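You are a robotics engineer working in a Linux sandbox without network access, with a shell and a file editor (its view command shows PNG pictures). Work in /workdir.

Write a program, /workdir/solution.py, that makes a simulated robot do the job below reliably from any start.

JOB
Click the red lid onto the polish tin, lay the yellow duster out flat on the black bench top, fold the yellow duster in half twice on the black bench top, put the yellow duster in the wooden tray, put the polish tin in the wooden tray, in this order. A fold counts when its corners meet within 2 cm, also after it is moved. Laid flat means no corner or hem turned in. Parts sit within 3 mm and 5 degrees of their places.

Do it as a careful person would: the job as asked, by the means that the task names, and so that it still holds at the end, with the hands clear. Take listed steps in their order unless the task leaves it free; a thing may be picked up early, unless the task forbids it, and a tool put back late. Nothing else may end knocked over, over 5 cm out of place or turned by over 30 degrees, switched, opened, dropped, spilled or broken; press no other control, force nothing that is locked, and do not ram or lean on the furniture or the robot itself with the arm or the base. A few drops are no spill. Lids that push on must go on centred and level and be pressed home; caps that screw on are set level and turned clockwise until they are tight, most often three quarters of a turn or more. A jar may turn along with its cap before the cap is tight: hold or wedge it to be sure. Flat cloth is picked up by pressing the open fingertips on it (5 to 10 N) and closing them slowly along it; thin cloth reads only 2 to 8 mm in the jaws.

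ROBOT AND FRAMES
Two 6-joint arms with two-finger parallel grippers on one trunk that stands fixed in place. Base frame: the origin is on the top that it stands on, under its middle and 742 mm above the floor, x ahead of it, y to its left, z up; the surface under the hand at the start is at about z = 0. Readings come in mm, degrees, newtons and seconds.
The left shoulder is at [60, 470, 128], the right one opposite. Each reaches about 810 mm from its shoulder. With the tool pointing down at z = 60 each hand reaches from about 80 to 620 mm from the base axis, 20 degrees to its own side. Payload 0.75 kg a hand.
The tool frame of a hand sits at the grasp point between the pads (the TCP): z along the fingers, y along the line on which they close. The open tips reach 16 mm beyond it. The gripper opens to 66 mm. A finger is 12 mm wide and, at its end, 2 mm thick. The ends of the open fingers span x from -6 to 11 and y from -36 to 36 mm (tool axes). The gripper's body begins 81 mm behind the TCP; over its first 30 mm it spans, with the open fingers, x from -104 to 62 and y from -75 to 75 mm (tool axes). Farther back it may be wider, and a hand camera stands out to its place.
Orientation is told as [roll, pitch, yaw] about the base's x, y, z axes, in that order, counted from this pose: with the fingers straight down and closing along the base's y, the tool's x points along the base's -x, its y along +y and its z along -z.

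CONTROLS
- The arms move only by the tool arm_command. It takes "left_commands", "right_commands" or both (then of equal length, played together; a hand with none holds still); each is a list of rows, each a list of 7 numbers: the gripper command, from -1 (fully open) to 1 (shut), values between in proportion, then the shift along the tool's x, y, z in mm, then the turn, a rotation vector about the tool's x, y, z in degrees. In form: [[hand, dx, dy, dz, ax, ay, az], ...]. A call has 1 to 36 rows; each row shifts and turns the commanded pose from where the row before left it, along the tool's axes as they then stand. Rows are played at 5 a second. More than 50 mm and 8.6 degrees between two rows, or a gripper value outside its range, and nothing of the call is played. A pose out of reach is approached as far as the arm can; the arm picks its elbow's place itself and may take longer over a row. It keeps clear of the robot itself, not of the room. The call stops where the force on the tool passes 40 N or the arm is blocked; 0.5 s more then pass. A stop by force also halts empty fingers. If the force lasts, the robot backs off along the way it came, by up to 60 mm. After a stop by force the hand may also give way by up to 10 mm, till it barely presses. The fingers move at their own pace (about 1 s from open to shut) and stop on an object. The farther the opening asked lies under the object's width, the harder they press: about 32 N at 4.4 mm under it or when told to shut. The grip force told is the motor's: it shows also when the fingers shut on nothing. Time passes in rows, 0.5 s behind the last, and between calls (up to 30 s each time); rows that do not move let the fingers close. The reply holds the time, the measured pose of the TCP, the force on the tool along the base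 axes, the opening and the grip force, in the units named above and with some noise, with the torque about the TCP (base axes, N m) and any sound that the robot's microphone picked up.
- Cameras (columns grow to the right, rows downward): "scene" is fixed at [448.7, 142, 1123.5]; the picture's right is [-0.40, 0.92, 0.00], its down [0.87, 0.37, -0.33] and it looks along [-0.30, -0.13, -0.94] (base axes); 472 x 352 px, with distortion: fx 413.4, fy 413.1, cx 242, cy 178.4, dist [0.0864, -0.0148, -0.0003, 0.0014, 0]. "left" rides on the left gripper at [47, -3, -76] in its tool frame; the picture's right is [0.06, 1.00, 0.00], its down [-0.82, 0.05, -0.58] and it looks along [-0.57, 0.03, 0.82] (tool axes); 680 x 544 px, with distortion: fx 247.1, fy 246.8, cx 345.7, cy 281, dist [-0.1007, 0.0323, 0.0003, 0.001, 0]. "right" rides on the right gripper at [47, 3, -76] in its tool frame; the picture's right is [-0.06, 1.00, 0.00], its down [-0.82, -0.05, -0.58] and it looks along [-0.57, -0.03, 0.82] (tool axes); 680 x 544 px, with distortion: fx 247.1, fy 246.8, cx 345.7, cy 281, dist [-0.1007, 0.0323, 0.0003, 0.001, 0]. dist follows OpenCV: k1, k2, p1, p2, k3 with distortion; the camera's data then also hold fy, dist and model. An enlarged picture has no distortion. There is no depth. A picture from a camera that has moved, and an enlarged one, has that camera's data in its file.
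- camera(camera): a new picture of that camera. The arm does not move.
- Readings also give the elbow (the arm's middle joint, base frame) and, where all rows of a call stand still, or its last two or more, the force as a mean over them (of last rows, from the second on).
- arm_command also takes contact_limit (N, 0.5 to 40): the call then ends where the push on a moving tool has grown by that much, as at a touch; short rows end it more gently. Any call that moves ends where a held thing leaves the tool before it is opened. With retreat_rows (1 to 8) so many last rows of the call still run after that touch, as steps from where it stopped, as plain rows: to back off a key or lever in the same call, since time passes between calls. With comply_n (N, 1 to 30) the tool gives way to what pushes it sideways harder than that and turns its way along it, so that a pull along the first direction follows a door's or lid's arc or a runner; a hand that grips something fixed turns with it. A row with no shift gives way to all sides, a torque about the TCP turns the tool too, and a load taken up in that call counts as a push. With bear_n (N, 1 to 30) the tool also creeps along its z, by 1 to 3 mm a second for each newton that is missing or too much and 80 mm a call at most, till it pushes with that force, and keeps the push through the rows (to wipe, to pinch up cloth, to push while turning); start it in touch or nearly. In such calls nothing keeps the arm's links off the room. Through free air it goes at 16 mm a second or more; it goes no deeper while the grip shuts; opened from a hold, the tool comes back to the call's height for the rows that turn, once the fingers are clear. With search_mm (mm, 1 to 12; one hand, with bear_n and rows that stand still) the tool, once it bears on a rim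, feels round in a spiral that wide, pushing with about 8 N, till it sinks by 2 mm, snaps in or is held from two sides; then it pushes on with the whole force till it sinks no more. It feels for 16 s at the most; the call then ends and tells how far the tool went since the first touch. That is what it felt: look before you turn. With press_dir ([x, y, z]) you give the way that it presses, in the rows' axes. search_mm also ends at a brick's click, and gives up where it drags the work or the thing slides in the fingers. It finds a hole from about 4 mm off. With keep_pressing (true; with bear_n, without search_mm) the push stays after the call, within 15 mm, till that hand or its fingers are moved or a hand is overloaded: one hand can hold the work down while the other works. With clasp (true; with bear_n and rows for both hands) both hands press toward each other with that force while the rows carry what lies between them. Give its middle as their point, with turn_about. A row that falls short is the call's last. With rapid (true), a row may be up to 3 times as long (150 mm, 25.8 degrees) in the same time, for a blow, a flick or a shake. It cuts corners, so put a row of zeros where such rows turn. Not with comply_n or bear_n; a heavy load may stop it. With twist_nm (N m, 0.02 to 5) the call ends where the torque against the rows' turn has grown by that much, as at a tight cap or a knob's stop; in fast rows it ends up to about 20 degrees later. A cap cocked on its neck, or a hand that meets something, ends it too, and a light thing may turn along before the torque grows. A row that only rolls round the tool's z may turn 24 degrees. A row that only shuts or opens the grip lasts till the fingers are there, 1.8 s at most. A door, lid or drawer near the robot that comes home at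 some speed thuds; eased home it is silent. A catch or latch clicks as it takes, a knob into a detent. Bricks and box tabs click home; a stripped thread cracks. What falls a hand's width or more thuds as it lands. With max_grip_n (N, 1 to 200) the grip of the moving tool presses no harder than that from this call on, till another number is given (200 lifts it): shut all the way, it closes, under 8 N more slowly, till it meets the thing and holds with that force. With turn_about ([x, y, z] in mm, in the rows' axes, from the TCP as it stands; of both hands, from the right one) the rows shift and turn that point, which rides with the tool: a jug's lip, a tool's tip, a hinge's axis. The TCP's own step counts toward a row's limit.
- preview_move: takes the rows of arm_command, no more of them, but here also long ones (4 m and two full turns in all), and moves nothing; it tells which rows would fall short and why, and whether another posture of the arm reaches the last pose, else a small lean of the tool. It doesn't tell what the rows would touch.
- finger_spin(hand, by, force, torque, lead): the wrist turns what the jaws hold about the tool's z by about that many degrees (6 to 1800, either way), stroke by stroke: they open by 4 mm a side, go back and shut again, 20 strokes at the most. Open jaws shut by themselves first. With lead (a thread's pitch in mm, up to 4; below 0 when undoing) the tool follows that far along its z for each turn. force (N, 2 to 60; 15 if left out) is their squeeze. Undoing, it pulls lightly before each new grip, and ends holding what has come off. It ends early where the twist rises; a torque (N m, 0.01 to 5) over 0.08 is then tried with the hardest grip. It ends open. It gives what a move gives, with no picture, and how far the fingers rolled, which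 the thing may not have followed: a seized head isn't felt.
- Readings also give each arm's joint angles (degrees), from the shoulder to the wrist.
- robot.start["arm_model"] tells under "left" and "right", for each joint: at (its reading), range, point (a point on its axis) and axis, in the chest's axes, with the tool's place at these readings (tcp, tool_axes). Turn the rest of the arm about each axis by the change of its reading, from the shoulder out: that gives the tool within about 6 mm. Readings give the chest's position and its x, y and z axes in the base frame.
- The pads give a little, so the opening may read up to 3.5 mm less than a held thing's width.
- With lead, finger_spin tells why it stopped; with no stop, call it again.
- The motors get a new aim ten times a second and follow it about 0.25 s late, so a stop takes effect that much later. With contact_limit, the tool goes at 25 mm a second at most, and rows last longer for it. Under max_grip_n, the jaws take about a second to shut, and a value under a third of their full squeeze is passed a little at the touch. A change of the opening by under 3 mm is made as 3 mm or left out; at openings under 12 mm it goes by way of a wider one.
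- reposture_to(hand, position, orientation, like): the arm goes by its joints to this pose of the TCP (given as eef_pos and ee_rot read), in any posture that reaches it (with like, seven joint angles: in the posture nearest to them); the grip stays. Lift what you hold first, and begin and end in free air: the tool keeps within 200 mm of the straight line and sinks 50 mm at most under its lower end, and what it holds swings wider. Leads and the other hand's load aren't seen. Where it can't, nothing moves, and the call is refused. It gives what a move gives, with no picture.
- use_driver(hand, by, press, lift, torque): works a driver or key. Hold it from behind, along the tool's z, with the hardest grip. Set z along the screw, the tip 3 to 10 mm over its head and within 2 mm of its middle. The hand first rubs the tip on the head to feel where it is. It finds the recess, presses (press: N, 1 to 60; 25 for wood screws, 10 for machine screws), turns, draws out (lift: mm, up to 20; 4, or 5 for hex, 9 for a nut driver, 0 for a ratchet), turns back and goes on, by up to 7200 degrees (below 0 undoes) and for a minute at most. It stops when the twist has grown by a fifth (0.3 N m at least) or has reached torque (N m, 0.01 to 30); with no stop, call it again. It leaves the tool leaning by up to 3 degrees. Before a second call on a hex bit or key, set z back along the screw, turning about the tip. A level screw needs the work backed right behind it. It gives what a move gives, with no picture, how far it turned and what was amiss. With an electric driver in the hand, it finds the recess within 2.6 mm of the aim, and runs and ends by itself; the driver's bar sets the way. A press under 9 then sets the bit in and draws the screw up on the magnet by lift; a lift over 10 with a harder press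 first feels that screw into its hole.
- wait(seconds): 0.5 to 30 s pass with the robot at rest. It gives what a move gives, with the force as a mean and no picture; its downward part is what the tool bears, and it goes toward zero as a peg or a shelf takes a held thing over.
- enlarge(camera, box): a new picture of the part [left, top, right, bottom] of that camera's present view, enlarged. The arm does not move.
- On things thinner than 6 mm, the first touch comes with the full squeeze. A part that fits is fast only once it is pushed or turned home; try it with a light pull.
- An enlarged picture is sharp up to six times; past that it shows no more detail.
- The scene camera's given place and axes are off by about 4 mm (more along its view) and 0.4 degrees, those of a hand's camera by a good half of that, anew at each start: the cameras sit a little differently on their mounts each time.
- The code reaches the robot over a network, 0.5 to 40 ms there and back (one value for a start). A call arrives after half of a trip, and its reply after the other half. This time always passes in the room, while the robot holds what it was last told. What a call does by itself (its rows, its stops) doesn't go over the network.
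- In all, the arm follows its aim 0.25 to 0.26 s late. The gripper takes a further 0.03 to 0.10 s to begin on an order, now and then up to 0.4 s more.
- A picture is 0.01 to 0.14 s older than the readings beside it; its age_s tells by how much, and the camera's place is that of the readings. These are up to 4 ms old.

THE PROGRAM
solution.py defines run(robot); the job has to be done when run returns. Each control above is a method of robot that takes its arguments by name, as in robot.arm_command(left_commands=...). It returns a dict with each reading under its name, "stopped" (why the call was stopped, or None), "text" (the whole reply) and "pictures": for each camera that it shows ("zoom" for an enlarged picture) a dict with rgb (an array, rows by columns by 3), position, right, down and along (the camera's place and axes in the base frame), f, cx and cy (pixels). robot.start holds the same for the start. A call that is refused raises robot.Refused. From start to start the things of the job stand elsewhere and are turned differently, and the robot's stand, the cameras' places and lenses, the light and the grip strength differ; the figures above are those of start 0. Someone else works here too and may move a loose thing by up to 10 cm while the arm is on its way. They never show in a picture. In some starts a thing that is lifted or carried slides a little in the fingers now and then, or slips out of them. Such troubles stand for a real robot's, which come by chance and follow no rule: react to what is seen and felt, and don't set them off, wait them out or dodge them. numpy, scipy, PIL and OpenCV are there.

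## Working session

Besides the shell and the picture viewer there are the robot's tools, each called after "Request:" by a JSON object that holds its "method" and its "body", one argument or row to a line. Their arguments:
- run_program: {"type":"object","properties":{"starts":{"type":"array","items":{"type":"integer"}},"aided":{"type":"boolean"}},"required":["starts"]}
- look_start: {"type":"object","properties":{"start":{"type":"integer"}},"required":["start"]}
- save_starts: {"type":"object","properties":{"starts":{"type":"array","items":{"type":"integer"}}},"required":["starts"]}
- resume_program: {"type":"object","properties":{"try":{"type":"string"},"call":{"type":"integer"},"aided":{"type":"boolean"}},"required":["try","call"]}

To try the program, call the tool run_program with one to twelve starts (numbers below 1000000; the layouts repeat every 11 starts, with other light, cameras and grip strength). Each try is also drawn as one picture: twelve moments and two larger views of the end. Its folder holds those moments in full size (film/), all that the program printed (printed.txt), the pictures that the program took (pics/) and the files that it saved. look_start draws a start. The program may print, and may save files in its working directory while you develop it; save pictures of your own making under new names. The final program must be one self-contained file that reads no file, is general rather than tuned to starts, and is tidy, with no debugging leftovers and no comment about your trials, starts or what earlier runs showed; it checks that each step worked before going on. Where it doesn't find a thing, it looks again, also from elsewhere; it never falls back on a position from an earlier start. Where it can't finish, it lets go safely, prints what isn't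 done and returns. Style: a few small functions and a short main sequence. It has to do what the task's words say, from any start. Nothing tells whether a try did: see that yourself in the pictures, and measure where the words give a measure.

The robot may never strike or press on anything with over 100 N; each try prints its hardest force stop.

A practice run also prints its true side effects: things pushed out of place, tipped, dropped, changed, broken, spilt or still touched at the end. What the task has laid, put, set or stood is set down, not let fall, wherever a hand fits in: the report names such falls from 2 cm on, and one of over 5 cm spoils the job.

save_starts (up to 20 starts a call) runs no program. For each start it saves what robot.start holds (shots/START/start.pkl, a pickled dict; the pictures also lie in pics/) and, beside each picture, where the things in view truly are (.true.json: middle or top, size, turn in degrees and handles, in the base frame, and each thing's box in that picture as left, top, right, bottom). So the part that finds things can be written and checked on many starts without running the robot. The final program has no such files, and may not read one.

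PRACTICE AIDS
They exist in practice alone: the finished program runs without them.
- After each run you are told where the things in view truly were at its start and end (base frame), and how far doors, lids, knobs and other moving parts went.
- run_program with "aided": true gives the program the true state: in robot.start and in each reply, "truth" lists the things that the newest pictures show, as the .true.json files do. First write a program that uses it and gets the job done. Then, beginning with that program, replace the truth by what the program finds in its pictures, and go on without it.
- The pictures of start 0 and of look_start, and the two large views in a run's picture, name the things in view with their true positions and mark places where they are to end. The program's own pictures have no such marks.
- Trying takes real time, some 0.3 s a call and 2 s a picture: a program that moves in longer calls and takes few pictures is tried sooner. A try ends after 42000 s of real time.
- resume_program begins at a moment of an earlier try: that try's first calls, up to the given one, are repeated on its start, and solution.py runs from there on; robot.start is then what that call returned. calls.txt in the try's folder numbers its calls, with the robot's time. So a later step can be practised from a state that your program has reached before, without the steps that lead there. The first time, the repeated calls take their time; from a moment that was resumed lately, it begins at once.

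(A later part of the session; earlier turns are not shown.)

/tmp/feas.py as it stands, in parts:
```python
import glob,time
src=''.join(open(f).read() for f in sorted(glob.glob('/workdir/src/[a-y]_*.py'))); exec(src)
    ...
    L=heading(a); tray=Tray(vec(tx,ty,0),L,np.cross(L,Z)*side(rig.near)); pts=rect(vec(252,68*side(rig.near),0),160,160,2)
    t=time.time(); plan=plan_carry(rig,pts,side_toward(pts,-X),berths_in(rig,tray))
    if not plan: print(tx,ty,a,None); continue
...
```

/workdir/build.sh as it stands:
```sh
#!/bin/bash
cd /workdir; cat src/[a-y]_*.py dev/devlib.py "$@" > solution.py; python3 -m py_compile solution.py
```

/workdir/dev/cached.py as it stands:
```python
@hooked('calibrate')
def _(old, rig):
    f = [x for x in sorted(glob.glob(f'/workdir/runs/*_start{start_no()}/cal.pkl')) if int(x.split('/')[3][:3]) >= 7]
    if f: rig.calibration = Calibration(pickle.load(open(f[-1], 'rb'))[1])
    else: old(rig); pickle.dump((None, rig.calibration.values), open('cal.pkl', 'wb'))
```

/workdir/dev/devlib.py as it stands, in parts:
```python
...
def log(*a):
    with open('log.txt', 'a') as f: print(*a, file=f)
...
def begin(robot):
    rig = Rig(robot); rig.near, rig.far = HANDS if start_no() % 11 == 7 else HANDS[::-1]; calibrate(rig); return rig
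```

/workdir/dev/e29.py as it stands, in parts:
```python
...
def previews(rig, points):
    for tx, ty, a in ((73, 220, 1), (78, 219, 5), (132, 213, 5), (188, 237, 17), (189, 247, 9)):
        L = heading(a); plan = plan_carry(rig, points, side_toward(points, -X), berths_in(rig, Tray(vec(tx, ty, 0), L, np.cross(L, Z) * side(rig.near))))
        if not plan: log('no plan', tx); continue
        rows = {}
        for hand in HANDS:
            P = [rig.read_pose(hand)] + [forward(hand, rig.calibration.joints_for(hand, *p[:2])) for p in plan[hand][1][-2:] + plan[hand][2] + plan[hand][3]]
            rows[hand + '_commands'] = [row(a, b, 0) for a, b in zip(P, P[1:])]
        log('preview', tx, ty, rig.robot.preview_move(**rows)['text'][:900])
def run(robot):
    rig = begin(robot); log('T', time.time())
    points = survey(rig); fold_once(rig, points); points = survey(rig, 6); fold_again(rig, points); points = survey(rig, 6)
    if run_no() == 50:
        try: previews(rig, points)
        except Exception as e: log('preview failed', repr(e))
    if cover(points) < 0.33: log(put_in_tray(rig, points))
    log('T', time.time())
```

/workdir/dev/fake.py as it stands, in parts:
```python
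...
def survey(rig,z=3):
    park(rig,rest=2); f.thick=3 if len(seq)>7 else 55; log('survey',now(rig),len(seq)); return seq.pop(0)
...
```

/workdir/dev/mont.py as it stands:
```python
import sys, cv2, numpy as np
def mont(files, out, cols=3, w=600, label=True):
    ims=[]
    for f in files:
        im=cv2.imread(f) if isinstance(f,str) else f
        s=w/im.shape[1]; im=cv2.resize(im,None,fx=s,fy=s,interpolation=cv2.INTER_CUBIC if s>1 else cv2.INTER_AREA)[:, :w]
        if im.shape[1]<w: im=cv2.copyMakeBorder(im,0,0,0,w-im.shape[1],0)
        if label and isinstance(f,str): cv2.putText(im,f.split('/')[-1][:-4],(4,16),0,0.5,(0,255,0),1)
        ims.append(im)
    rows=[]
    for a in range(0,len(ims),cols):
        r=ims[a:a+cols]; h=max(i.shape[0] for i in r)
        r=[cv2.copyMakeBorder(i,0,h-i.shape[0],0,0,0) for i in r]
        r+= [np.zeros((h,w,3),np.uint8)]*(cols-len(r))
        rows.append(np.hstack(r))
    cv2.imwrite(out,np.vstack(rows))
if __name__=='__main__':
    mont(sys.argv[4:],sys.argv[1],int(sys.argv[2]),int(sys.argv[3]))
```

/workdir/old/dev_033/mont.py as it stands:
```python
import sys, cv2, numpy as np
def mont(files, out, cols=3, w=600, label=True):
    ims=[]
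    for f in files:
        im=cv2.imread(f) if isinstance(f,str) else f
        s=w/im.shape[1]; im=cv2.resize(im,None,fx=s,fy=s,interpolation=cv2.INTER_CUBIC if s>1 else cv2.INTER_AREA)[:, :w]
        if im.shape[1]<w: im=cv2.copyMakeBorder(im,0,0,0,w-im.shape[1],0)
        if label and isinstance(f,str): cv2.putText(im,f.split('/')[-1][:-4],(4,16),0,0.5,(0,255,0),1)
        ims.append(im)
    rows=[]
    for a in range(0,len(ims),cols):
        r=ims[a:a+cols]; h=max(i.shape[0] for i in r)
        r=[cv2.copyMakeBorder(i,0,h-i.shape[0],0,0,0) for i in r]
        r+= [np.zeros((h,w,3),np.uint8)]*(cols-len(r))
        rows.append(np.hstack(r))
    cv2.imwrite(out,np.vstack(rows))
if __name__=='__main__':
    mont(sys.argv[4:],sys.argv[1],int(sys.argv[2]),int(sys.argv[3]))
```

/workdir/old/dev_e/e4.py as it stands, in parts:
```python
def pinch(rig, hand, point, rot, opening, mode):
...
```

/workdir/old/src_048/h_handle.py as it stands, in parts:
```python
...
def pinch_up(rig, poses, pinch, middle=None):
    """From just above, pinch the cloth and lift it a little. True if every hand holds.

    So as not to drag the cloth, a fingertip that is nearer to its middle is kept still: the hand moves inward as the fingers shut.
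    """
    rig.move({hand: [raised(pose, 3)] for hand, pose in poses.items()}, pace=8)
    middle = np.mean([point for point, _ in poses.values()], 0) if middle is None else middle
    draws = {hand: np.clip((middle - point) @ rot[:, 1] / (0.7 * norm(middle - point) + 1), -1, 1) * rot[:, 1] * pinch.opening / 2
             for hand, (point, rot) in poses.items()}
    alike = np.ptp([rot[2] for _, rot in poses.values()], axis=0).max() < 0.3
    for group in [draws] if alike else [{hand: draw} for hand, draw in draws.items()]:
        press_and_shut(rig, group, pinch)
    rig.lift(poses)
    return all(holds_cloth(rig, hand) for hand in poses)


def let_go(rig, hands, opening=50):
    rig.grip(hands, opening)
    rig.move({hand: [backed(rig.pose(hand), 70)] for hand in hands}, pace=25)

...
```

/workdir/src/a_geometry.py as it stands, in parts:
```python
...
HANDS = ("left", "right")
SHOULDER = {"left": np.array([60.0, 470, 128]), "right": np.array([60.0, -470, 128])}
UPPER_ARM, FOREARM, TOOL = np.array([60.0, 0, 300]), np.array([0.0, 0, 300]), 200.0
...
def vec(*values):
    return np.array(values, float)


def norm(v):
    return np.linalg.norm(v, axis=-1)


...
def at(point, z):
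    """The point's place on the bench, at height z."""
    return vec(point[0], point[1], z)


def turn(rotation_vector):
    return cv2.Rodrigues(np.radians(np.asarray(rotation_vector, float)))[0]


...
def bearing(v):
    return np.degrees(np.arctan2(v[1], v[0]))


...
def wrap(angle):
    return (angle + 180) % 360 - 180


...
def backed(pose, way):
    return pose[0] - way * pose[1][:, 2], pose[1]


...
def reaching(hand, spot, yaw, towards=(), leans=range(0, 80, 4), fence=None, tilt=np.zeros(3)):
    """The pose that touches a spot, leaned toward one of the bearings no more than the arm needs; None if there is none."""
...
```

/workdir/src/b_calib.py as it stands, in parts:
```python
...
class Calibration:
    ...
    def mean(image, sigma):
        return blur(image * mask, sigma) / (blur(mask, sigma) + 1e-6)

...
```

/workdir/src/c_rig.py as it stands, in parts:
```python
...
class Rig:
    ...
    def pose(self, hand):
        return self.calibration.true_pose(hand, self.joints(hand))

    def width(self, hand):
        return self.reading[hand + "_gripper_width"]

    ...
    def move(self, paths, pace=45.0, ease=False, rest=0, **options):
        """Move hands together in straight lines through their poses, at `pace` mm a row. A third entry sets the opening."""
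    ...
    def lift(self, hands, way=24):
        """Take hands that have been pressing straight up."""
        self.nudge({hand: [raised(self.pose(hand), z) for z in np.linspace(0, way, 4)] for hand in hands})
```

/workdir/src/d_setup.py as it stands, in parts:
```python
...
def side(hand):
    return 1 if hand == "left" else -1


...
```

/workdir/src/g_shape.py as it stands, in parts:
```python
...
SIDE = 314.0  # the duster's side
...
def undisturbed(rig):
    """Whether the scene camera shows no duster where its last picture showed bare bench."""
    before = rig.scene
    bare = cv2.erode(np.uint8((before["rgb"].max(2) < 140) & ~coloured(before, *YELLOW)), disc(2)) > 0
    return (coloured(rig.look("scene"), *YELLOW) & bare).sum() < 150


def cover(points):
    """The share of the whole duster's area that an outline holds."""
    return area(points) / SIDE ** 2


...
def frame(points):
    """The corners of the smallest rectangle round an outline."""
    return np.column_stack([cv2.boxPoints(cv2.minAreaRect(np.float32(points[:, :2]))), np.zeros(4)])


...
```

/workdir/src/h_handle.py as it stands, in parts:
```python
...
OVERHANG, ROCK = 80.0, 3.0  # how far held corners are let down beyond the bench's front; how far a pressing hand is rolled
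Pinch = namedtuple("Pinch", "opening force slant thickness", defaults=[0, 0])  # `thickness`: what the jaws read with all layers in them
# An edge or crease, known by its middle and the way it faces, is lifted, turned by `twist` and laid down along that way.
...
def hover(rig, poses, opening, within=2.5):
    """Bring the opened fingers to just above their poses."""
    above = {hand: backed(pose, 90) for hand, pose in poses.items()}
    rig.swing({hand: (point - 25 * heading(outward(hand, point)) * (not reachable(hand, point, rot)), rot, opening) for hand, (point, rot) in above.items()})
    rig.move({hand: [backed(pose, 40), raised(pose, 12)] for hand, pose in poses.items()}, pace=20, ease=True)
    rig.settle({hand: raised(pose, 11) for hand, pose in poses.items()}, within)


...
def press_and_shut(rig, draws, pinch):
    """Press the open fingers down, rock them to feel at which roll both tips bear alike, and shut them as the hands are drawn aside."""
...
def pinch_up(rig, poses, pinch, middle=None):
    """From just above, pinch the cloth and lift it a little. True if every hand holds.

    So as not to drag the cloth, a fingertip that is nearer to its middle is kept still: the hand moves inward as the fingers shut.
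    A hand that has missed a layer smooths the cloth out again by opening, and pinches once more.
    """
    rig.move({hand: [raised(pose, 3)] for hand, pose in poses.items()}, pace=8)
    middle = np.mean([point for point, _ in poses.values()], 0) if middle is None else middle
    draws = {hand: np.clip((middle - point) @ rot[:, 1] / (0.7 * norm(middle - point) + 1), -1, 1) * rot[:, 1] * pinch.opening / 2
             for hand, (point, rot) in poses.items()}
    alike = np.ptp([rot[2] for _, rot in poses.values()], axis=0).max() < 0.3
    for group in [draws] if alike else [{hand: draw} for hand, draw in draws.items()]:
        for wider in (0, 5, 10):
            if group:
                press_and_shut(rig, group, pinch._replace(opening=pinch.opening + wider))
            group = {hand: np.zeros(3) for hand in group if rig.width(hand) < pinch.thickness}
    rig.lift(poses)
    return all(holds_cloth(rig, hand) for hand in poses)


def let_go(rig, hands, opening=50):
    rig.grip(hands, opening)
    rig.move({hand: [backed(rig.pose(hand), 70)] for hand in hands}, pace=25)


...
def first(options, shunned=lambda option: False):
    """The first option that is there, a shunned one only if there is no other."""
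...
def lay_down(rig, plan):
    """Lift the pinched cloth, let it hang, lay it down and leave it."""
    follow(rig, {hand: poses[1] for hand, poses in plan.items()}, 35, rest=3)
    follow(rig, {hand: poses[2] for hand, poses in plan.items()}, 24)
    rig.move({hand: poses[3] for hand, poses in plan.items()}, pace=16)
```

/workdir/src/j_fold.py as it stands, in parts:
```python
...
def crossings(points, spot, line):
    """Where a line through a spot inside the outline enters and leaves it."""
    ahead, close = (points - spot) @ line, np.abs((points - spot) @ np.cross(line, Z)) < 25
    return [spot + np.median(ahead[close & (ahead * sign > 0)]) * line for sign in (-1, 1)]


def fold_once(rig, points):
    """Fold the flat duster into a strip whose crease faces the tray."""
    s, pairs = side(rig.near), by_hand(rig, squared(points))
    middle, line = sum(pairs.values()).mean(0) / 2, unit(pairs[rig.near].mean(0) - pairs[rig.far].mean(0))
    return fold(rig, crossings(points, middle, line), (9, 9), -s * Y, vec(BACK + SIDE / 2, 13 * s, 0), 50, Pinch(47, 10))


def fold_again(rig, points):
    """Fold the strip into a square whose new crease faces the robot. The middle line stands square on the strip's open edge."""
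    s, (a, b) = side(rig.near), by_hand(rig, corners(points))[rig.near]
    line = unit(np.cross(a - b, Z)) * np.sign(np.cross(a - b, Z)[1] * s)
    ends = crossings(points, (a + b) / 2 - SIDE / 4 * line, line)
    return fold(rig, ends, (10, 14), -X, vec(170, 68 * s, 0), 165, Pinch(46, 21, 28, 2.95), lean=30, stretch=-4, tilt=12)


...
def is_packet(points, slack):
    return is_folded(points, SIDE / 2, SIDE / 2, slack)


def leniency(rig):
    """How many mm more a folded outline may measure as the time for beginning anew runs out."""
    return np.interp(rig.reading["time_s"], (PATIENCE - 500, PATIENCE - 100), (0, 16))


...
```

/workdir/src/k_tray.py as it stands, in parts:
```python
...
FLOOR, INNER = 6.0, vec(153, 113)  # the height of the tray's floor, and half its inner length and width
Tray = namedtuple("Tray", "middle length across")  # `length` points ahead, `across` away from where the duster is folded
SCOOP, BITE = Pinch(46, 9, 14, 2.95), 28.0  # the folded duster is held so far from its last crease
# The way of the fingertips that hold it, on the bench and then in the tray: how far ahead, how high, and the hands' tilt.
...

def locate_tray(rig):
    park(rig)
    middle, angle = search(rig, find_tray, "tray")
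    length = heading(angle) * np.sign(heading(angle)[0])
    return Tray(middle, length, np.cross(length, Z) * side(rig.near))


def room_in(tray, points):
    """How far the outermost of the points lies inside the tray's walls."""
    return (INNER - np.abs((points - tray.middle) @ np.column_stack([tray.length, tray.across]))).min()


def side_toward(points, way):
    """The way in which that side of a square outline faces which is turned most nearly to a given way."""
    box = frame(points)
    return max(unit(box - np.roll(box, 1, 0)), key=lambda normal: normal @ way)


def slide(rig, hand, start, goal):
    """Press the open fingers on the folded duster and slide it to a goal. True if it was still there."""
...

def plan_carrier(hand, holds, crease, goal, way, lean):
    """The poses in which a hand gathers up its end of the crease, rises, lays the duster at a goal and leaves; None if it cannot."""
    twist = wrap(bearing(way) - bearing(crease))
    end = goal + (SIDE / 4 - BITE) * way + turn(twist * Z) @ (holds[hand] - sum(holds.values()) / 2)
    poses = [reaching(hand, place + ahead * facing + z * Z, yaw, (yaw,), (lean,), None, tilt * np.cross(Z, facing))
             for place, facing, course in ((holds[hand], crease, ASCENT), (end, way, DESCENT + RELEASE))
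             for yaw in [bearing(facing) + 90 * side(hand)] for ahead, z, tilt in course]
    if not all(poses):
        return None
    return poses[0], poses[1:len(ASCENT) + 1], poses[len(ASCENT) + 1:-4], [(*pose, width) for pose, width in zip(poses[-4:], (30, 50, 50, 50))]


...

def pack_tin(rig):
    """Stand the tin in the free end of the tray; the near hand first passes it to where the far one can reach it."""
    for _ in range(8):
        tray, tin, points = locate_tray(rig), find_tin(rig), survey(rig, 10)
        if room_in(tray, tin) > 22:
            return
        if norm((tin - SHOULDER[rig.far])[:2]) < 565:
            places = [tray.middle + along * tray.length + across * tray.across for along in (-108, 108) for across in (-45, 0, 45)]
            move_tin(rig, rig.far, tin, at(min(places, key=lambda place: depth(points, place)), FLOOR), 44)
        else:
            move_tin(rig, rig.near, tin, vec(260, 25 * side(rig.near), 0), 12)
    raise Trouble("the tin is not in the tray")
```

```bash
cd /workdir && ls runs/050_start100 && python3 dev/mont.py /tmp/m.png 3 560 runs/050_start100/k_03{lie,up,hangs,hang,down}.png runs/050_start100/k_04lie.png; grep -n . runs/050_start100/calls.txt | sed -n '200,300p' | cut -c1-60 | tr '\n' ';'
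```

```text
calls.txt
film
film.png
k_01hang.pkl
k_01hang.png
k_01lie.pkl
k_01lie.png
k_02hang.pkl
k_02hang.png
k_02lie.pkl
k_02lie.png
k_03down.pkl
k_03down.png
k_03hang.pkl
k_03hang.png
k_03hangs.pkl
k_03hangs.png
k_03lie.pkl
k_03lie.png
k_03up.pkl
k_03up.png
k_04lie.pkl
k_04lie.png
log.txt
pics
printed.txt
solution.py
t_01lie.pkl
t_02lie.pkl
t_03lie.pkl
t_04lie.pkl
200:200 263.7 s camera;201:201 264.6 s arm_command;202:202 268.0 s arm_command;203:203 269.2 s arm_command;204:204 270.1 s arm_command;205:205 273.7 s arm_command;206:206 273.7 s camera;207:207 273.8 s enlarge;208:208 273.9 s camera;209:209 273.9 s camera;210:210 274.0 s enlarge;211:211 274.1 s camera;212:212 277.4 s arm_command;213:213 279.2 s arm_command;214:214 280.0 s arm_command;215:215 280.8 s arm_command;216:216 281.5 s arm_command;217:217 281.6 s camera;218:218 282.4 s arm_command;219:219 284.0 s arm_command;220:220 284.9 s arm_command;221:221 285.9 s arm_command;222:222 286.9 s arm_command;223:223 290.0 s arm_command;224:224 291.2 s arm_command;225:225 295.9 s arm_command;226:226 296.0 s camera;227:227 299.7 s arm_command;228:228 301.8 s arm_command;229:229 302.8 s arm_command;230:230 306.4 s arm_command;231:231 306.4 s camera;232:232 306.5 s enlarge;233:233 306.6 s camera;234:234 309.5 s arm_command;235:235 311.3 s arm_command;236:236 312.0 s arm_command;237:237 313.0 s arm_command;238:238 313.9 s arm_command;239:239 314.0 s camera;240:240 315.0 s arm_command;241:241 316.5 s arm_command;242:242 318.0 s arm_command;243:243 318.9 s arm_command;244:244 319.9 s arm_command;245:245 323.0 s arm_command;246:246 324.8 s arm_command;247:247 326.9 s arm_command;248:248 327.9 s arm_command;249:249 328.8 s arm_command;250:250 329.8 s arm_command;251:251 332.9 s arm_command;252:252 335.2 s arm_command;253:253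 336.4 s arm_command;254:254 340.1 s arm_command;255:255 340.1 s camera;256:256 344.2 s arm_command;257:257 346.8 s arm_command;258:258 350.2 s arm_command;259:259 350.2 s camera;260:260 350.3 s enlarge;261:261 350.4 s camera;262:262 350.4 s preview_move;263:263 350.5 s preview_move;264:264 350.6 s preview_move;265:265 351.0 s preview_move;266:266 351.4 s preview_move;267:267 351.4 s camera;268:268 355.8 s arm_command;269:269 357.5 s arm_command;270:270 358.3 s arm_command;271:271 359.1 s arm_command;272:272 359.9 s arm_command;273:273 359.9 s camera;274:274 360.9 s arm_command;275:275 362.4 s arm_command;276:276 363.4 s arm_command;277:277 364.4 s arm_command;278:278 365.3 s arm_command;279:279 367.6 s arm_command;280:280 369.2 s arm_command;281:281 369.3 s enlarge;282:282 373.5 s arm_command;283:283 373.5 s camera;284:284 373.6 s enlarge;285:285 377.2 s arm_command;286:286 377.2 s enlarge;287:287 378.5 s arm_command;288:288 379.7 s arm_command;289:289 384.1 s arm_command;290:290 384.1 s camera;291:291 384.2 s enlarge;292:292 384.2 s camera;
```

View /tmp/m.png

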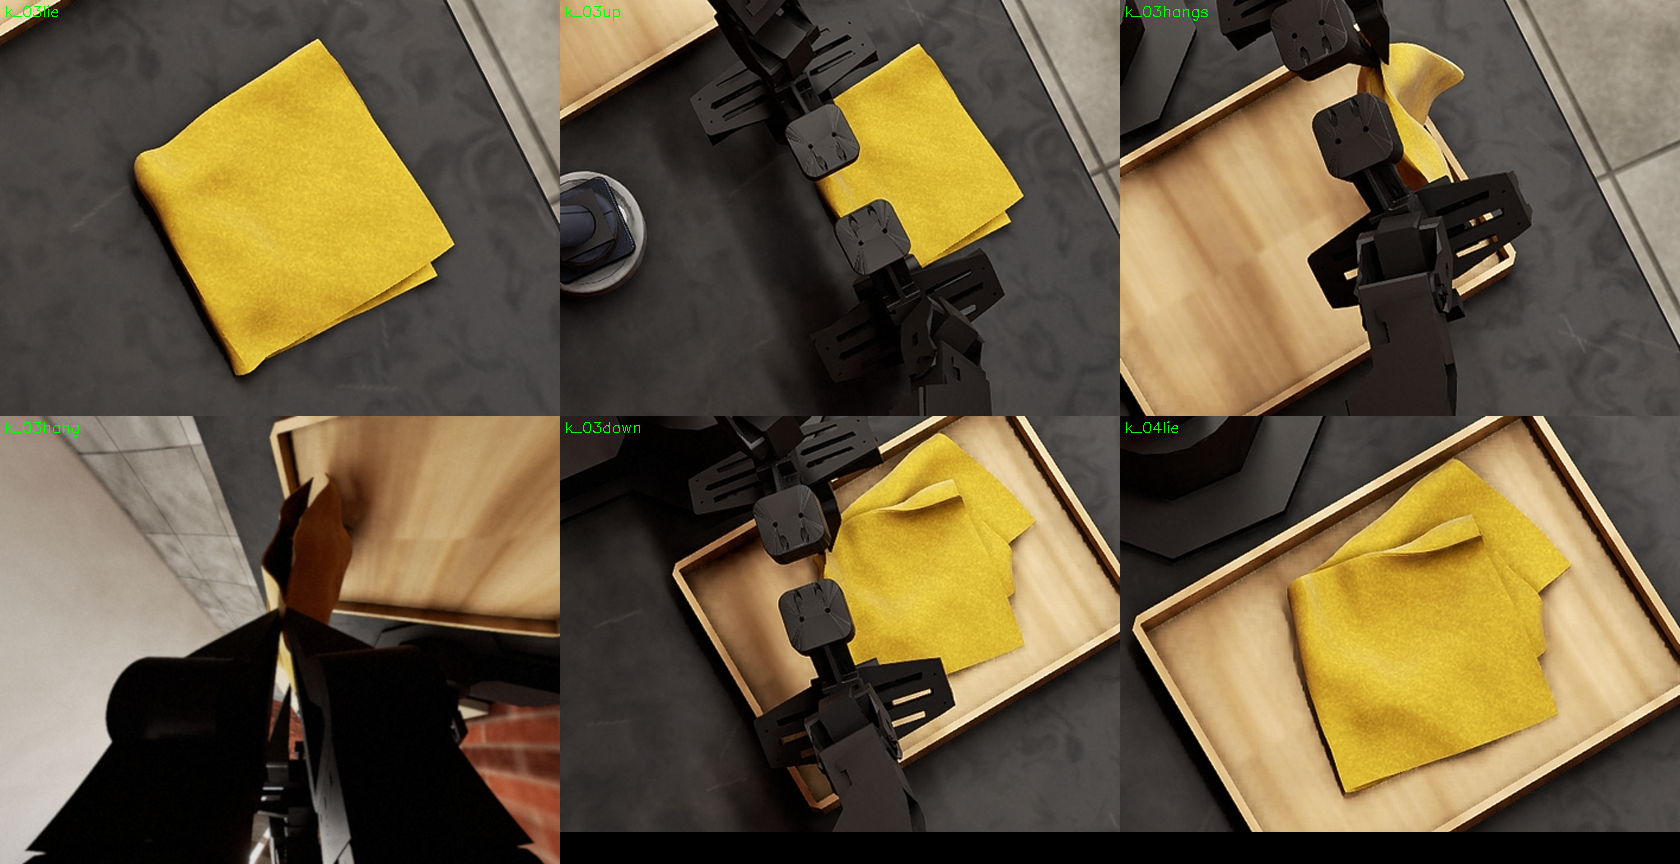

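```bash
cd /workdir && for f in runs/049_start*/log.txt runs/04[5-8]_start100/log.txt; do grep -A7 "> fold_again" $f | grep -o "shut t=[0-9]* [0-9]* .*\|hang w=\[[^]]*\]\|LIE.*all [0-9]*" | sed 's/LIE.*all/ => /; s/shut t=[0-9]*//; s/[{}'"'"']//g' | tr '\n' ' '; echo; done
python3 - <<'E'
p='src/k_tray.py'; s=open(p).read()
a=s.index('SCOOP, BITE'); b=s.index('def locate_tray')
s=s[:a]+'''Berth = namedtuple("Berth", "middle way run_up")  # where the duster is laid, along which way, and how much earlier it touches down
SCOOP, BITE = Pinch(54, 9, 14), 36.0  # the folded duster is held so far from its last crease
# The way of the fingertips that hold it, on the bench and then in the tray: how far ahead, how high, the hands' tilt, the share of the run-up.
ASCENT = (SCOOP.opening / 2, 7, 6, 0), (0, 45, 6, 0), (-14, 110, 6, 0), (-20, 170, 10, 0)
DESCENT = (-169, 166, 20, 1), (-169, 142, 20, 1), (-139, 118, 20, 1), (-109, 103, 20, 1), (-73, 76, 16, 0.5), (-36, 41, 10, 0), (-12, 18, 6, 0), (0, 12, 3, 0)
RELEASE = (12, 12, 0, 0), (25, 12, 0, 0), (28, 30, 0, 0), (28, 90, 0, 0)


'''+s[b:]
a=s.index('def plan_carrier'); b=s.index('def pack_tin')
s=s[:a]+'''def plan_carrier(hand, holds, crease, berth, lean):
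    """The poses in which a hand gathers up its end of the crease, rises, lays the duster in a berth and leaves; None if it cannot."""
    twist = turn(wrap(bearing(berth.way) - bearing(crease)) * Z)
    end = berth.middle + (SIDE / 4 - BITE) * berth.way + twist @ (holds[hand] - sum(holds.values()) / 2 + 10 * np.cross(crease, Z) * holds.shift)
    poses = [reaching(hand, place + (ahead - share * berth.run_up) * way + z * Z, yaw, (yaw,), (lean,), None, tilt * np.cross(Z, way))
             for place, way, course in ((holds[hand], crease, ASCENT), (end, berth.way, DESCENT + RELEASE))
             for yaw in [bearing(way) + 90 * side(hand)] for ahead, z, tilt, share in course]
    if not all(poses) or min(norm((backed(pose, TOOL)[0] - SHOULDER[hand])[:2]) for pose in poses) < 105:
        return None
    return poses[0], poses[1:len(ASCENT) + 1], poses[len(ASCENT) + 1:-4], [(*pose, width) for pose, width in zip(poses[-4:], (30, 56, 56, 56))]


def plan_carry(rig, points, crease, berths, deeper):
    """The poses in which both hands take the folded duster by its last crease to one of the berths, leaning as evenly as they can."""
    holds, middle = {}, frame(points).mean(0)
    for hand, inset in ((rig.far, 9), (rig.near, 29 + deeper)):
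        out = np.cross(crease, Z) * side(hand)
        edge = crossings(points, middle + 45 * crease, out)[1]
        holds[hand] = crossings(points, edge - 35 * out, crease)[1] + (35 - inset) * out - (BITE + deeper) * crease
    plans = ({hand: plan_carrier(hand, holds[hand], middle, crease, berth, lean if hand == rig.near else 64 + deeper - lean) for hand in HANDS}
             for lean in range(34, 52, 4) for berth in berths)
    return first(plan for plan in plans if all(plan.values()))


def berths_in(rig, tray):
    """Berths that leave one end of the tray free. Where the tray stands far back, the loose ends are drawn in over its front rim."""
    places = ((58, 30),) if tray.middle[0] < 110 else ((20, 0), (-20, 0))
    return [Berth(at(tray.middle + along * tray.length - aside * tray.across, FLOOR), turn(angle * side(rig.near) * Z) @ -tray.length, run_up)
            for along, run_up in places for aside, angle in ((0, 0), (0, 6), (14, 0), (7, 6), (0, -6), (-10, 0), (0, 12))]


def carry_duster(rig, plan, middle):
    """Hold the layers down with one fingertip of each hand and gather the crease against it. Only with all four layers in both is it carried."""
    poses = {hand: plan[hand][0] for hand in HANDS}
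    hover(rig, poses, SCOOP.opening, 1.5)
    if undisturbed(rig):
        if pinch_up(rig, poses, SCOOP, middle) and min(map(rig.width, HANDS)) > FOUR_LAYERS:
            return lay_down(rig, plan)
        rig.move({hand: [(at(rig.pose(hand)[0], point[2] + 5), rot), (point + 5 * Z, rot, SCOOP.opening)] for hand, (point, rot) in poses.items()}, pace=8)
    let_go(rig, HANDS, SCOOP.opening)


def put_in_tray(rig, points):
    """Lay the folded duster into the tray with both hands. True if it lies there, still folded."""
    crease = -X
    for attempt in range(7):
        tray, middle, crease = locate_tray(rig), frame(points).mean(0), side_toward(points, crease)
        if room_in(tray, points) > -3:
            return True
        if room_in(tray, middle) > 30:
            slide(rig, rig.far, at(middle, FLOOR), at(tray.middle + 35 * tray.length, FLOOR))
        elif plan := plan_carry(rig, points, crease, berths_in(rig, tray), 4 * (attempt % 3)):
            carry_duster(rig, plan, middle)
        else:
            slide(rig, rig.near, middle, vec(250, 70 * side(rig.near), 0))
        points = survey(rig, 10)
        if not is_packet(points, 3 + leniency(rig)):
            break
    return False


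'''+s[b:]
s=s.replace("def plan_carrier(hand, holds, crease, berth, lean):","def plan_carrier(hand, hold, middle, crease, berth, lean):")
s=s.replace('''    twist = turn(wrap(bearing(berth.way) - bearing(crease)) * Z)
    end = berth.middle + (SIDE / 4 - BITE) * berth.way + twist @ (holds[hand] - sum(holds.values()) / 2 + 10 * np.cross(crease, Z) * holds.shift)
''','''    end = berth.middle + turn(wrap(bearing(berth.way) - bearing(crease)) * Z) @ (hold - middle)
''').replace("((holds[hand], crease, ASCENT)","((hold, crease, ASCENT)")
open(p,'w').write(s)

p='src/h_handle.py'; s=open(p).read()
s=s.replace('''        for wider in (0, 5, 10):
            if group:
                press_and_shut(rig, group, pinch._replace(opening=pinch.opening + wider))
            group = {hand: np.zeros(3) for hand in group if rig.width(hand) < pinch.thickness}
    rig.lift(poses)
    return''','''        press_and_shut(rig, group, pinch)
    rig.lift(poses)
    for wider in (5, 10):
        if thin := {hand: np.zeros(3) for hand in poses if rig.width(hand) < pinch.thickness}:
            rig.lift(poses, -18)
            press_and_shut(rig, thin, pinch._replace(opening=pinch.opening + wider))
            rig.lift(poses)
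    return''')
s=s.replace('''Pinch = namedtuple("Pinch", "opening force slant thickness", defaults=[0, 0])''','''FOUR_LAYERS = 2.85  # the jaws read less than this with only two layers in them
Pinch = namedtuple("Pinch", "opening force slant thickness", defaults=[0, 0])''')
s=s.replace('"""Take hands that have been pressing straight up."""','"""x"""')
open(p,'w').write(s)
p='src/j_fold.py'; s=open(p).read()
s=s.replace("Pinch(46, 21, 28, 2.95)","Pinch(46, 21, 28, FOUR_LAYERS)")
open(p,'w').write(s)
E
sed -i 's/berths_in(rig,tray))/berths_in(rig,tray),int(sys.argv[1]))/; s/import glob,time/import glob,time,sys/' /tmp/feas.py; python3 /tmp/feas.py 0; python3 /tmp/feas.py 8 | cut -c1-60
```

```text
 46 left: 3.5, right: 3.8 hang w=[3.2, 3.8]  =>  12  46 left: 2.0, right: 3.2  51 left: 3.2 hang w=[3.0, 3.2]  =>  22 
 46 left: 2.8, right: 3.1  51 left: 9.6 hang w=[7.4, 3.1]  =>  43 

 46 left: 3.8, right: 4.0 hang w=[3.6, 3.6]  =>  26 
 46 left: 2.0, right: 3.6  51 left: 2.9  56 left: 6.6 hang w=[3.6, 3.6]  =>  33 

 46 left: 3.9, right: 3.5 hang w=[3.8, 3.5]  =>  19 
 46 left: 3.2, right: 3.1 hang w=[3.1, 3.1]  =>  34 
 46 left: 3.5, right: 3.2 hang w=[3.5, 3.2]  =>  15  46 left: 2.6, right: 2.9  51 left: 2.0, right: 4.1  56 left: 4.1 hang w=[2.3, 4.1] 
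 46 left: 4.3, right: 4.3 hang w=[4.3, 4.0]  =>  17 
 46 left: 2.0, right: 3.2  51 left: 2.8  56 left: 3.5 hang w=[3.5, 3.0]  =>  18 
 46 left: 2.9, right: 3.5  51 left: 3.8 hang w=[3.8, 3.5]  =>  32 

hang w=[4.3, 3.4]  =>  11 
hang w=[2.7, 3.4]  =>  17 
hang w=[2.7, 3.2]  =>  18 
(218, 224, 6) 0.3s lean 38 hold -60.0 20.0 pinch [ 184. -110.   14.] [181.  -7.  12.] end [151. 187.  25.] [162. 289.  23.] q [array([-36., 161.]), array([-45., 152.])]
(145, 232, 7) 0.5s lean 46 hold -22.0 18.0 pinch [ 184. -108.   16.] [181.  -5.  11.] end [122. 196.  27.] [121. 299.  22.] q [array([-41., 161.]), array([-48., 151.])]
(203, 213, -4) 0.0s lean 34 hold -22.0 14.0 pinch [ 184. -111.   14.] [181.  -8.  13.] end [173. 179.  25.] [191. 280.  24.] q [array([-27., 157.]), array([-37., 149.])]
(78, 219, 5) 0.3s lean 46 hold 18.0 22.0 pinch [ 184. -108.   16.] [181.  -5.  11.] end [ 88. 192.  27.] [101. 294.  22.] q [array([-41., 161.]), array([-48., 151.])]
(213, 179, -5) 0.0s lean 34 hold -24.0 10.0 pinch [ 184. -111.   14.] [181.  -8.  13.] end [186. 140.  25.] [195. 243.  24.] q [array([-23., 154.]), array([-32., 147.])]
(188, 237, 17) 0.6s lean 46 hold -60.0 22.0 pinch [ 184. -108.   16.] [181.  -5.  11.] end [129. 189.  27.] [120. 293.  22.] q [array([-39., 160.]), array([-46., 150.])]
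(73, 220, 1) 0.2s lean 42 hold 16.0 10.0 pinch [ 184. -109.   15.] [181.  -6.  12.] end [ 85. 179.  26.] [ 94. 282.  23.] q [array([-41., 162.]), array([-49., 152.])]
(235, -248, -7) 0.7s lean 50 hold -62.0 12.0 pinch [181. 103.  16.] [185.  -1.  10.] end [ 173. -201.   27.] [ 172. -304.   21.] q [array([-32., 156.]), array([-40., 147.])]
(132, 213, 5) 0.0s lean 34 hold -24.0 -4.0 pinch [ 184. -111.   14.] [181.  -8.  13.] end [114. 156.  25.] [105. 259.  24.] q [array([-39., 163.]), array([-48., 154.])]
(206, 222, 14) 0.5s lean 42 hold -60.0 21.0 pinch [ 184. -109.   15.] [181.  -6.  12.] end [145. 177.  26.] [141. 280.  23.] q [array([-37., 160.]), array([-44., 151.])]
(189, 247, 9) 0.6s lean 46 hold -62.0 11.0 pinch [ 184. -108.   16.] [181.  -5.  11.] end [129. 197.  27.] [124. 300.  22.] q [array([-41., 161.]), array([-48., 151.])]
(218, 224, 6) 0.2s lean 42 hold -54.0 12.0 pinch [ 192. -101
(145, 232, 7) 0.4s lean 50 hold -16.0 3.0 pinch [191. -99.  
(203, 213, -4) 0.0s lean 34 hold -12.0 20.0 pinch [ 192. -10
78 219 5 None
(213, 179, -5) 0.0s lean 34 hold -16.0 13.0 pinch [ 192. -10
188 237 17 None
(73, 220, 1) 0.3s lean 50 hold 24.0 14.0 pinch [191. -99.  1
(235, -248, -7) 0.7s lean 50 hold -51.0 24.0 pinch [189.  95
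(132, 213, 5) 0.3s lean 42 hold -16.0 1.0 pinch [ 192. -101.
(206, 222, 14) 0.5s lean 46 hold -52.0 23.0 pinch [ 191. -10
189 247 9 None
```

```bash
cd /workdir && for f in runs/04[34]_start*/log.txt; do grep -A5 "> fold_again" $f | grep -o "hang w=\[[^]]*\]\|LIE.*all [0-9]*" | sed 's/LIE.*all/ => /' | tr '\n' ' '; echo $f | cut -c6-17; done
python3 - <<'E'
p='src/k_tray.py'; s=open(p).read()
s=s.replace("29 + deeper))","27 + deeper / 2))").replace("64 + deeper - lean","60 + deeper / 2 - lean").replace("((0, 0), (0, 6), (14, 0), (7, 6), (0, -6), (-10, 0), (0, 12))","((0, 0), (10, 0), (5, 6), (20, 0), (13, 6), (0, -6), (6, 12))").replace("range(34, 52, 4)","range(32, 52, 3)")
open(p,'w').write(s)
E
python3 /tmp/feas.py 0 | cut -c1-150; python3 /tmp/feas.py 8 | cut -c1-50
```

```text
hang w=[2.7, 3.9] 043_start100
hang w=[2.2, 3.1] 043_start101
hang w=[2.6, 4.7] 043_start102
hang w=[3.4, 3.4] hang w=[3.4, 2.2] 043_start103
hang w=[3.2, 2.3] 043_start104
hang w=[3.3, 4.0] hang w=[3.3, 2.3] 043_start105
hang w=[2.4, 3.8] hang w=[4.3, 3.0] 043_start106
hang w=[3.1, 3.7] 043_start107
hang w=[3.5, 3.5] 043_start108
hang w=[2.8, 3.2] 043_start109
hang w=[3.5, 4.3] 043_start110
hang w=[3.4, 1.9] 043_start117
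hang w=[2.9, 2.7]  =>  117 hang w=[2.2, 2.4]  =>  58  =>  58 044_start100
044_start101
044_start102
hang w=[3.1, 3.6]  =>  44  =>  44 044_start103
hang w=[2.0, 3.8]  =>  53  =>  53 044_start104
hang w=[2.0, 3.3]  =>  15 044_start105
044_start106
hang w=[2.7, 2.7]  =>  45 044_start107
hang w=[3.2, 2.7]  =>  37 044_start108
hang w=[2.5, 2.8]  =>  78  =>  78 044_start109
hang w=[3.5, 4.3]  =>  34 044_start110
044_start117
(218, 224, 6) 0.3s lean 35 hold -61.0 13.0 pinch [ 184. -113.   14.] [181.  -7.  12.] end [151. 178.  25.] [162. 283.  23.] q [array([-35., 160.]), ar
(145, 232, 7) 0.3s lean 38 hold -22.0 2.0 pinch [ 184. -112.   14.] [181.  -6.  12.] end [124. 179.  25.] [122. 285.  23.] q [array([-40., 161.]), arr
(203, 213, -4) 0.0s lean 32 hold -22.0 9.0 pinch [ 184. -114.   13.] [181.  -8.  13.] end [173. 171.  24.] [191. 276.  24.] q [array([-27., 156.]), ar
(78, 219, 5) 0.3s lean 41 hold 18.0 14.0 pinch [ 184. -112.   15.] [181.  -5.  11.] end [ 88. 182.  26.] [101. 288.  22.] q [array([-40., 161.]), arra
(213, 179, -5) 0.0s lean 32 hold -24.0 9.0 pinch [ 184. -114.   13.] [181.  -8.  13.] end [186. 138.  24.] [195. 243.  24.] q [array([-22., 153.]), ar
(188, 237, 17) 0.7s lean 44 hold -60.0 15.0 pinch [ 184. -111.   15.] [181.  -4.  11.] end [131. 181.  26.] [122. 287.  21.] q [array([-35., 158.]), a
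(73, 220, 1) 0.2s lean 41 hold 16.0 11.0 pinch [ 184. -112.   15.] [181.  -5.  11.] end [ 84. 179.  26.] [ 94. 285.  22.] q [array([-39., 160.]), arra
(235, -248, -7) 0.6s lean 44 hold -60.0 15.0 pinch [181. 106.  15.] [185.  -0.  11.] end [ 169. -203.   26.] [ 179. -309.   21.] q [array([-33., 156.]
(132, 213, 5) 0.0s lean 32 hold -24.0 -11.0 pinch [ 184. -114.   13.] [181.  -8.  13.] end [114. 148.  24.] [105. 253.  24.] q [array([-36., 161.]), a
(206, 222, 14) 0.4s lean 38 hold -60.0 13.0 pinch [ 184. -112.   14.] [181.  -6.  12.] end [146. 168.  25.] [143. 274.  23.] q [array([-35., 159.]), a
(189, 247, 9) 0.6s lean 44 hold -62.0 4.0 pinch [ 184. -111.   15.] [181.  -4.  11.] end [130. 188.  26.] [125. 295.  21.] q [array([-37., 159.]), arr
(218, 224, 6) 0.4s lean 38 hold -52.0 13.0 pinch [
(145, 232, 7) 0.4s lean 41 hold -14.0 3.0 pinch [ 
(203, 213, -4) 0.0s lean 32 hold -14.0 1.0 pinch [
(78, 219, 5) 0.3s lean 44 hold 26.0 15.0 pinch [ 1
(213, 179, -5) 0.0s lean 32 hold -16.0 11.0 pinch 
(188, 237, 17) 0.8s lean 47 hold -52.0 15.0 pinch 
(73, 220, 1) 0.3s lean 44 hold 24.0 12.0 pinch [ 1
(235, -248, -7) 0.7s lean 47 hold -52.0 15.0 pinch
(132, 213, 5) 0.1s lean 35 hold -16.0 -9.0 pinch [
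(206, 222, 14) 0.5s lean 41 hold -52.0 14.0 pinch 
(189, 247, 9) 0.8s lean 47 hold -54.0 13.0 pinch [
```

```bash
cd /workdir && python3 - <<'E'
p='dev/e29.py'; s=open(p).read()
s=s[:s.index('def run')]+'''def run(robot):
    rig = begin(robot); log('T', time.time())
    points = survey(rig); fold_once(rig, points); points = survey(rig, 6); fold_again(rig, points); points = survey(rig, 6)
    try: previews(rig, points)
    except Exception as e: log('preview failed', repr(e))
    for k, berths in enumerate(([Berth(vec(252, -70, 0), -X, 0)], None, None)):
        if cover(points) > 0.29: break
        if berths is None:
            t = locate_tray(rig)
            if room_in(t, points.mean(0)) > 0: break
            berths = berths_in(rig, t._replace(middle=t.middle - 100 * X)); berths = [b._replace(middle=b.middle + 100 * X) for b in berths]
        plan = plan_carry(rig, points, side_toward(points, -X), berths, 4 * (k == 2)) or plan_carry(rig, points, side_toward(points, -X), berths_in(rig, t), 0)
        carry_duster(rig, plan, frame(points).mean(0)); points = survey(rig, 8)
    log('T', time.time())
'''
s=s.replace("np.cross(L, Z) * side(rig.near))))","np.cross(L, Z) * side(rig.near))), 0)")
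open(p,'w').write(s)
E
./build.sh dev/full.py && python3 dev/fake.py 17 | tail -3;  ./build.sh dev/cached.py dev/full.py dev/e29.py
```

```text
t 136.2 left TRUNK [ 87.  -43.2  28.4]
time 238 calls 137 left 4
```

Request:
{"method": "resume_program", "body": {
  "try": "043_start100",
  "call": 208,
  "aided": true
}}

```text
start 100: the program ran to its end; ended at 441 s after 131 calls; force stops 0; side effects: none; picture: runs/051_start100/film.png
truly, at the start (base frame, mm): polish tin middle [333.0, -314.0, 18.0], turned 115.0 degrees; polish tin lid middle [255.0, -461.0, 7.0], turned 87.0 degrees; yellow duster middle [-141.0, -60.0, 23.0], its own corners [[-80.0, -84.0, 1.0], [-99.0, 50.0, 2.0], [-107.0, -101.0, 10.0], [-190.0, -172.0, 1.0]], 22% lying open; black bench top top [90.0, 0.0, 0.0], turned 90.0 degrees; wooden tray top [145.0, 232.0, 6.0], turned 97.0 degrees; wooden tray middle [145.0, 232.0, 14.0], turned 97.0 degrees
truly, at the end (base frame, mm): polish tin middle [281.0, -534.0, 18.0], turned 85.0 degrees; polish tin lid middle [281.0, -534.0, 33.0], turned 85.0 degrees; yellow duster middle [280.0, -83.0, 6.0], its own corners [[351.0, -171.0, 1.0], [352.0, -146.0, 2.0], [358.0, -141.0, 2.0], [358.0, -157.0, 1.0]], 27% lying open; black bench top top [90.0, 0.0, 0.0], turned 90.0 degrees; wooden tray top [145.0, 232.0, 6.0], turned 97.0 degrees; wooden tray middle [145.0, 232.0, 14.0], turned 97.0 degrees
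```

```bash
cd /workdir && cat runs/051_start100/log.txt
```

```text
T 1798808540.5921016
   duster LIE 1 t=274 cover=0.998 sides=[309.7 310.6 301.5 308.6] frame=[319.1 316.9] [[71, -323, 1], [79, -11, 1], [394, -18, 2], [386, -321, 6]] open 0.98 top 9.0 pairs 312 all 444 xy 444
> fold_once t=274 .
   pinch t=295 (47, 10, 0, 0) True left at [233.7 -22.5] closing -2 lean 0 w=2.7 right at [ 224.6 -319.7] closing 178 lean 0 w=2.5
   duster hang w=[2.7, 2.5] [[388, -218, 21], [82, -260, 39], [82, -259, 29], [382, -219, 21]] open 0.12 top 181.0 pairs 10 all 309 xy 309
< fold_once True
   duster LIE 2 t=311 cover=0.504 sides=[315.6 153.2 310.5 152.7] frame=[320.7 158.2] [[409, -160, 2], [98, -192, 2], [96, -191, 1], [402, -153, 1]] open 0.51 top 16.0 pairs 10 all 315 xy 315
> fold_again t=311 .
   shut t=328 46 {'left': 2.1, 'right': 3.9}
   shut t=343 51 {'left': 9.8}
   pinch t=344 (46, 21, 28, 2.85) True left at [234.5 -44.2] closing 6 lean 30 w=3.1 right at [ 245.8 -158.7] closing -174 lean 30 w=3.8
   duster hang w=[2.9, 3.8] [[533, -151, 29], [518, -130, 28], [520, -134, 23], [536, -145, 25]] open 0.1 top 181.0 pairs 8 all 26 xy 26
< fold_again True
   duster LIE 3 t=358 cover=0.259 sides=[146.7 149.6 151.2 160.5] frame=[176.8 162.1] [[330, -157, 1], [327, -138, 1], [333, -134, 2], [332, -149, 1]] open 0.27 top 21.0 pairs 8 all 23 xy 23
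preview 73 220 every row is in reach
preview 78 219 every row is in reach
preview 132 213 every row is in reach
preview 188 237 every row is in reach
preview 189 247 every row is in reach
   STOP t=376 stopped in row 3 (left hand): the held thing left the tool; the commanded pose is now the measured one {'left': (array([217. ,   3.8,  11.3]), [-1.1, 1.5, 0.7]), 'right': (array([ 212.7, -122.2,   14.4]), [-1.2, 0.1, 0.8])}
   pinch t=376 (54, 9, 14, 0) False left at [191.5  -6.8] closing -4 lean 29 w=0.0 right at [ 188.7 -109.7] closing 176 lean 32 w=9.5
   duster LIE 4 t=383 cover=0.252 sides=[142.1 144.4 151.3 159.9] frame=[177.  161.3] [[340, -164, 1], [334, -144, 1], [340, -140, 2], [340, -156, 1]] open 0.27 top 25.0 pairs 8 all 24 xy 24
   tray [142. 230.   0.] 6 [145.0, 232.0, 14.0]
   pinch t=407 (54, 9, 14, 0) True left at [198.2 -13.6] closing -3 lean 14 w=1.5 right at [ 204.7 -105. ] closing 177 lean 47 w=6.0
   duster LIE 5 t=415 cover=0.249 sides=[146.6 135.4 151.9 160. ] frame=[180.9 163.8] [[340, -179, 1], [341, -154, 2], [347, -150, 2], [346, -165, 1]] open 0.27 top 29.0 pairs 15 all 30 xy 30
   tray [142. 230.   0.] 6 [145.0, 232.0, 14.0]
   pinch t=433 (54, 9, 14, 0) True left at [209.6 -21.2] closing -6 lean 23 w=1.8 right at [ 214.9 -101.5] closing 174 lean 38 w=8.3
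   duster LIE 6 t=441 cover=0.254 sides=[150.4 136.2 179.8 134.1] frame=[181.5 160.6] [[351, -171, 1], [352, -146, 2], [358, -141, 2], [358, -157, 1]] open 0.27 top 28.0 pairs 16 all 31 xy 31
T 1798809878.6715806
```

```bash
cd /workdir && python3 dev/mont.py /tmp/m.png 3 540 runs/051_start100/k_0{2,3,4,5,6}lie.png runs/051_start100/k_02hang.png
```

```text
(no output)
```

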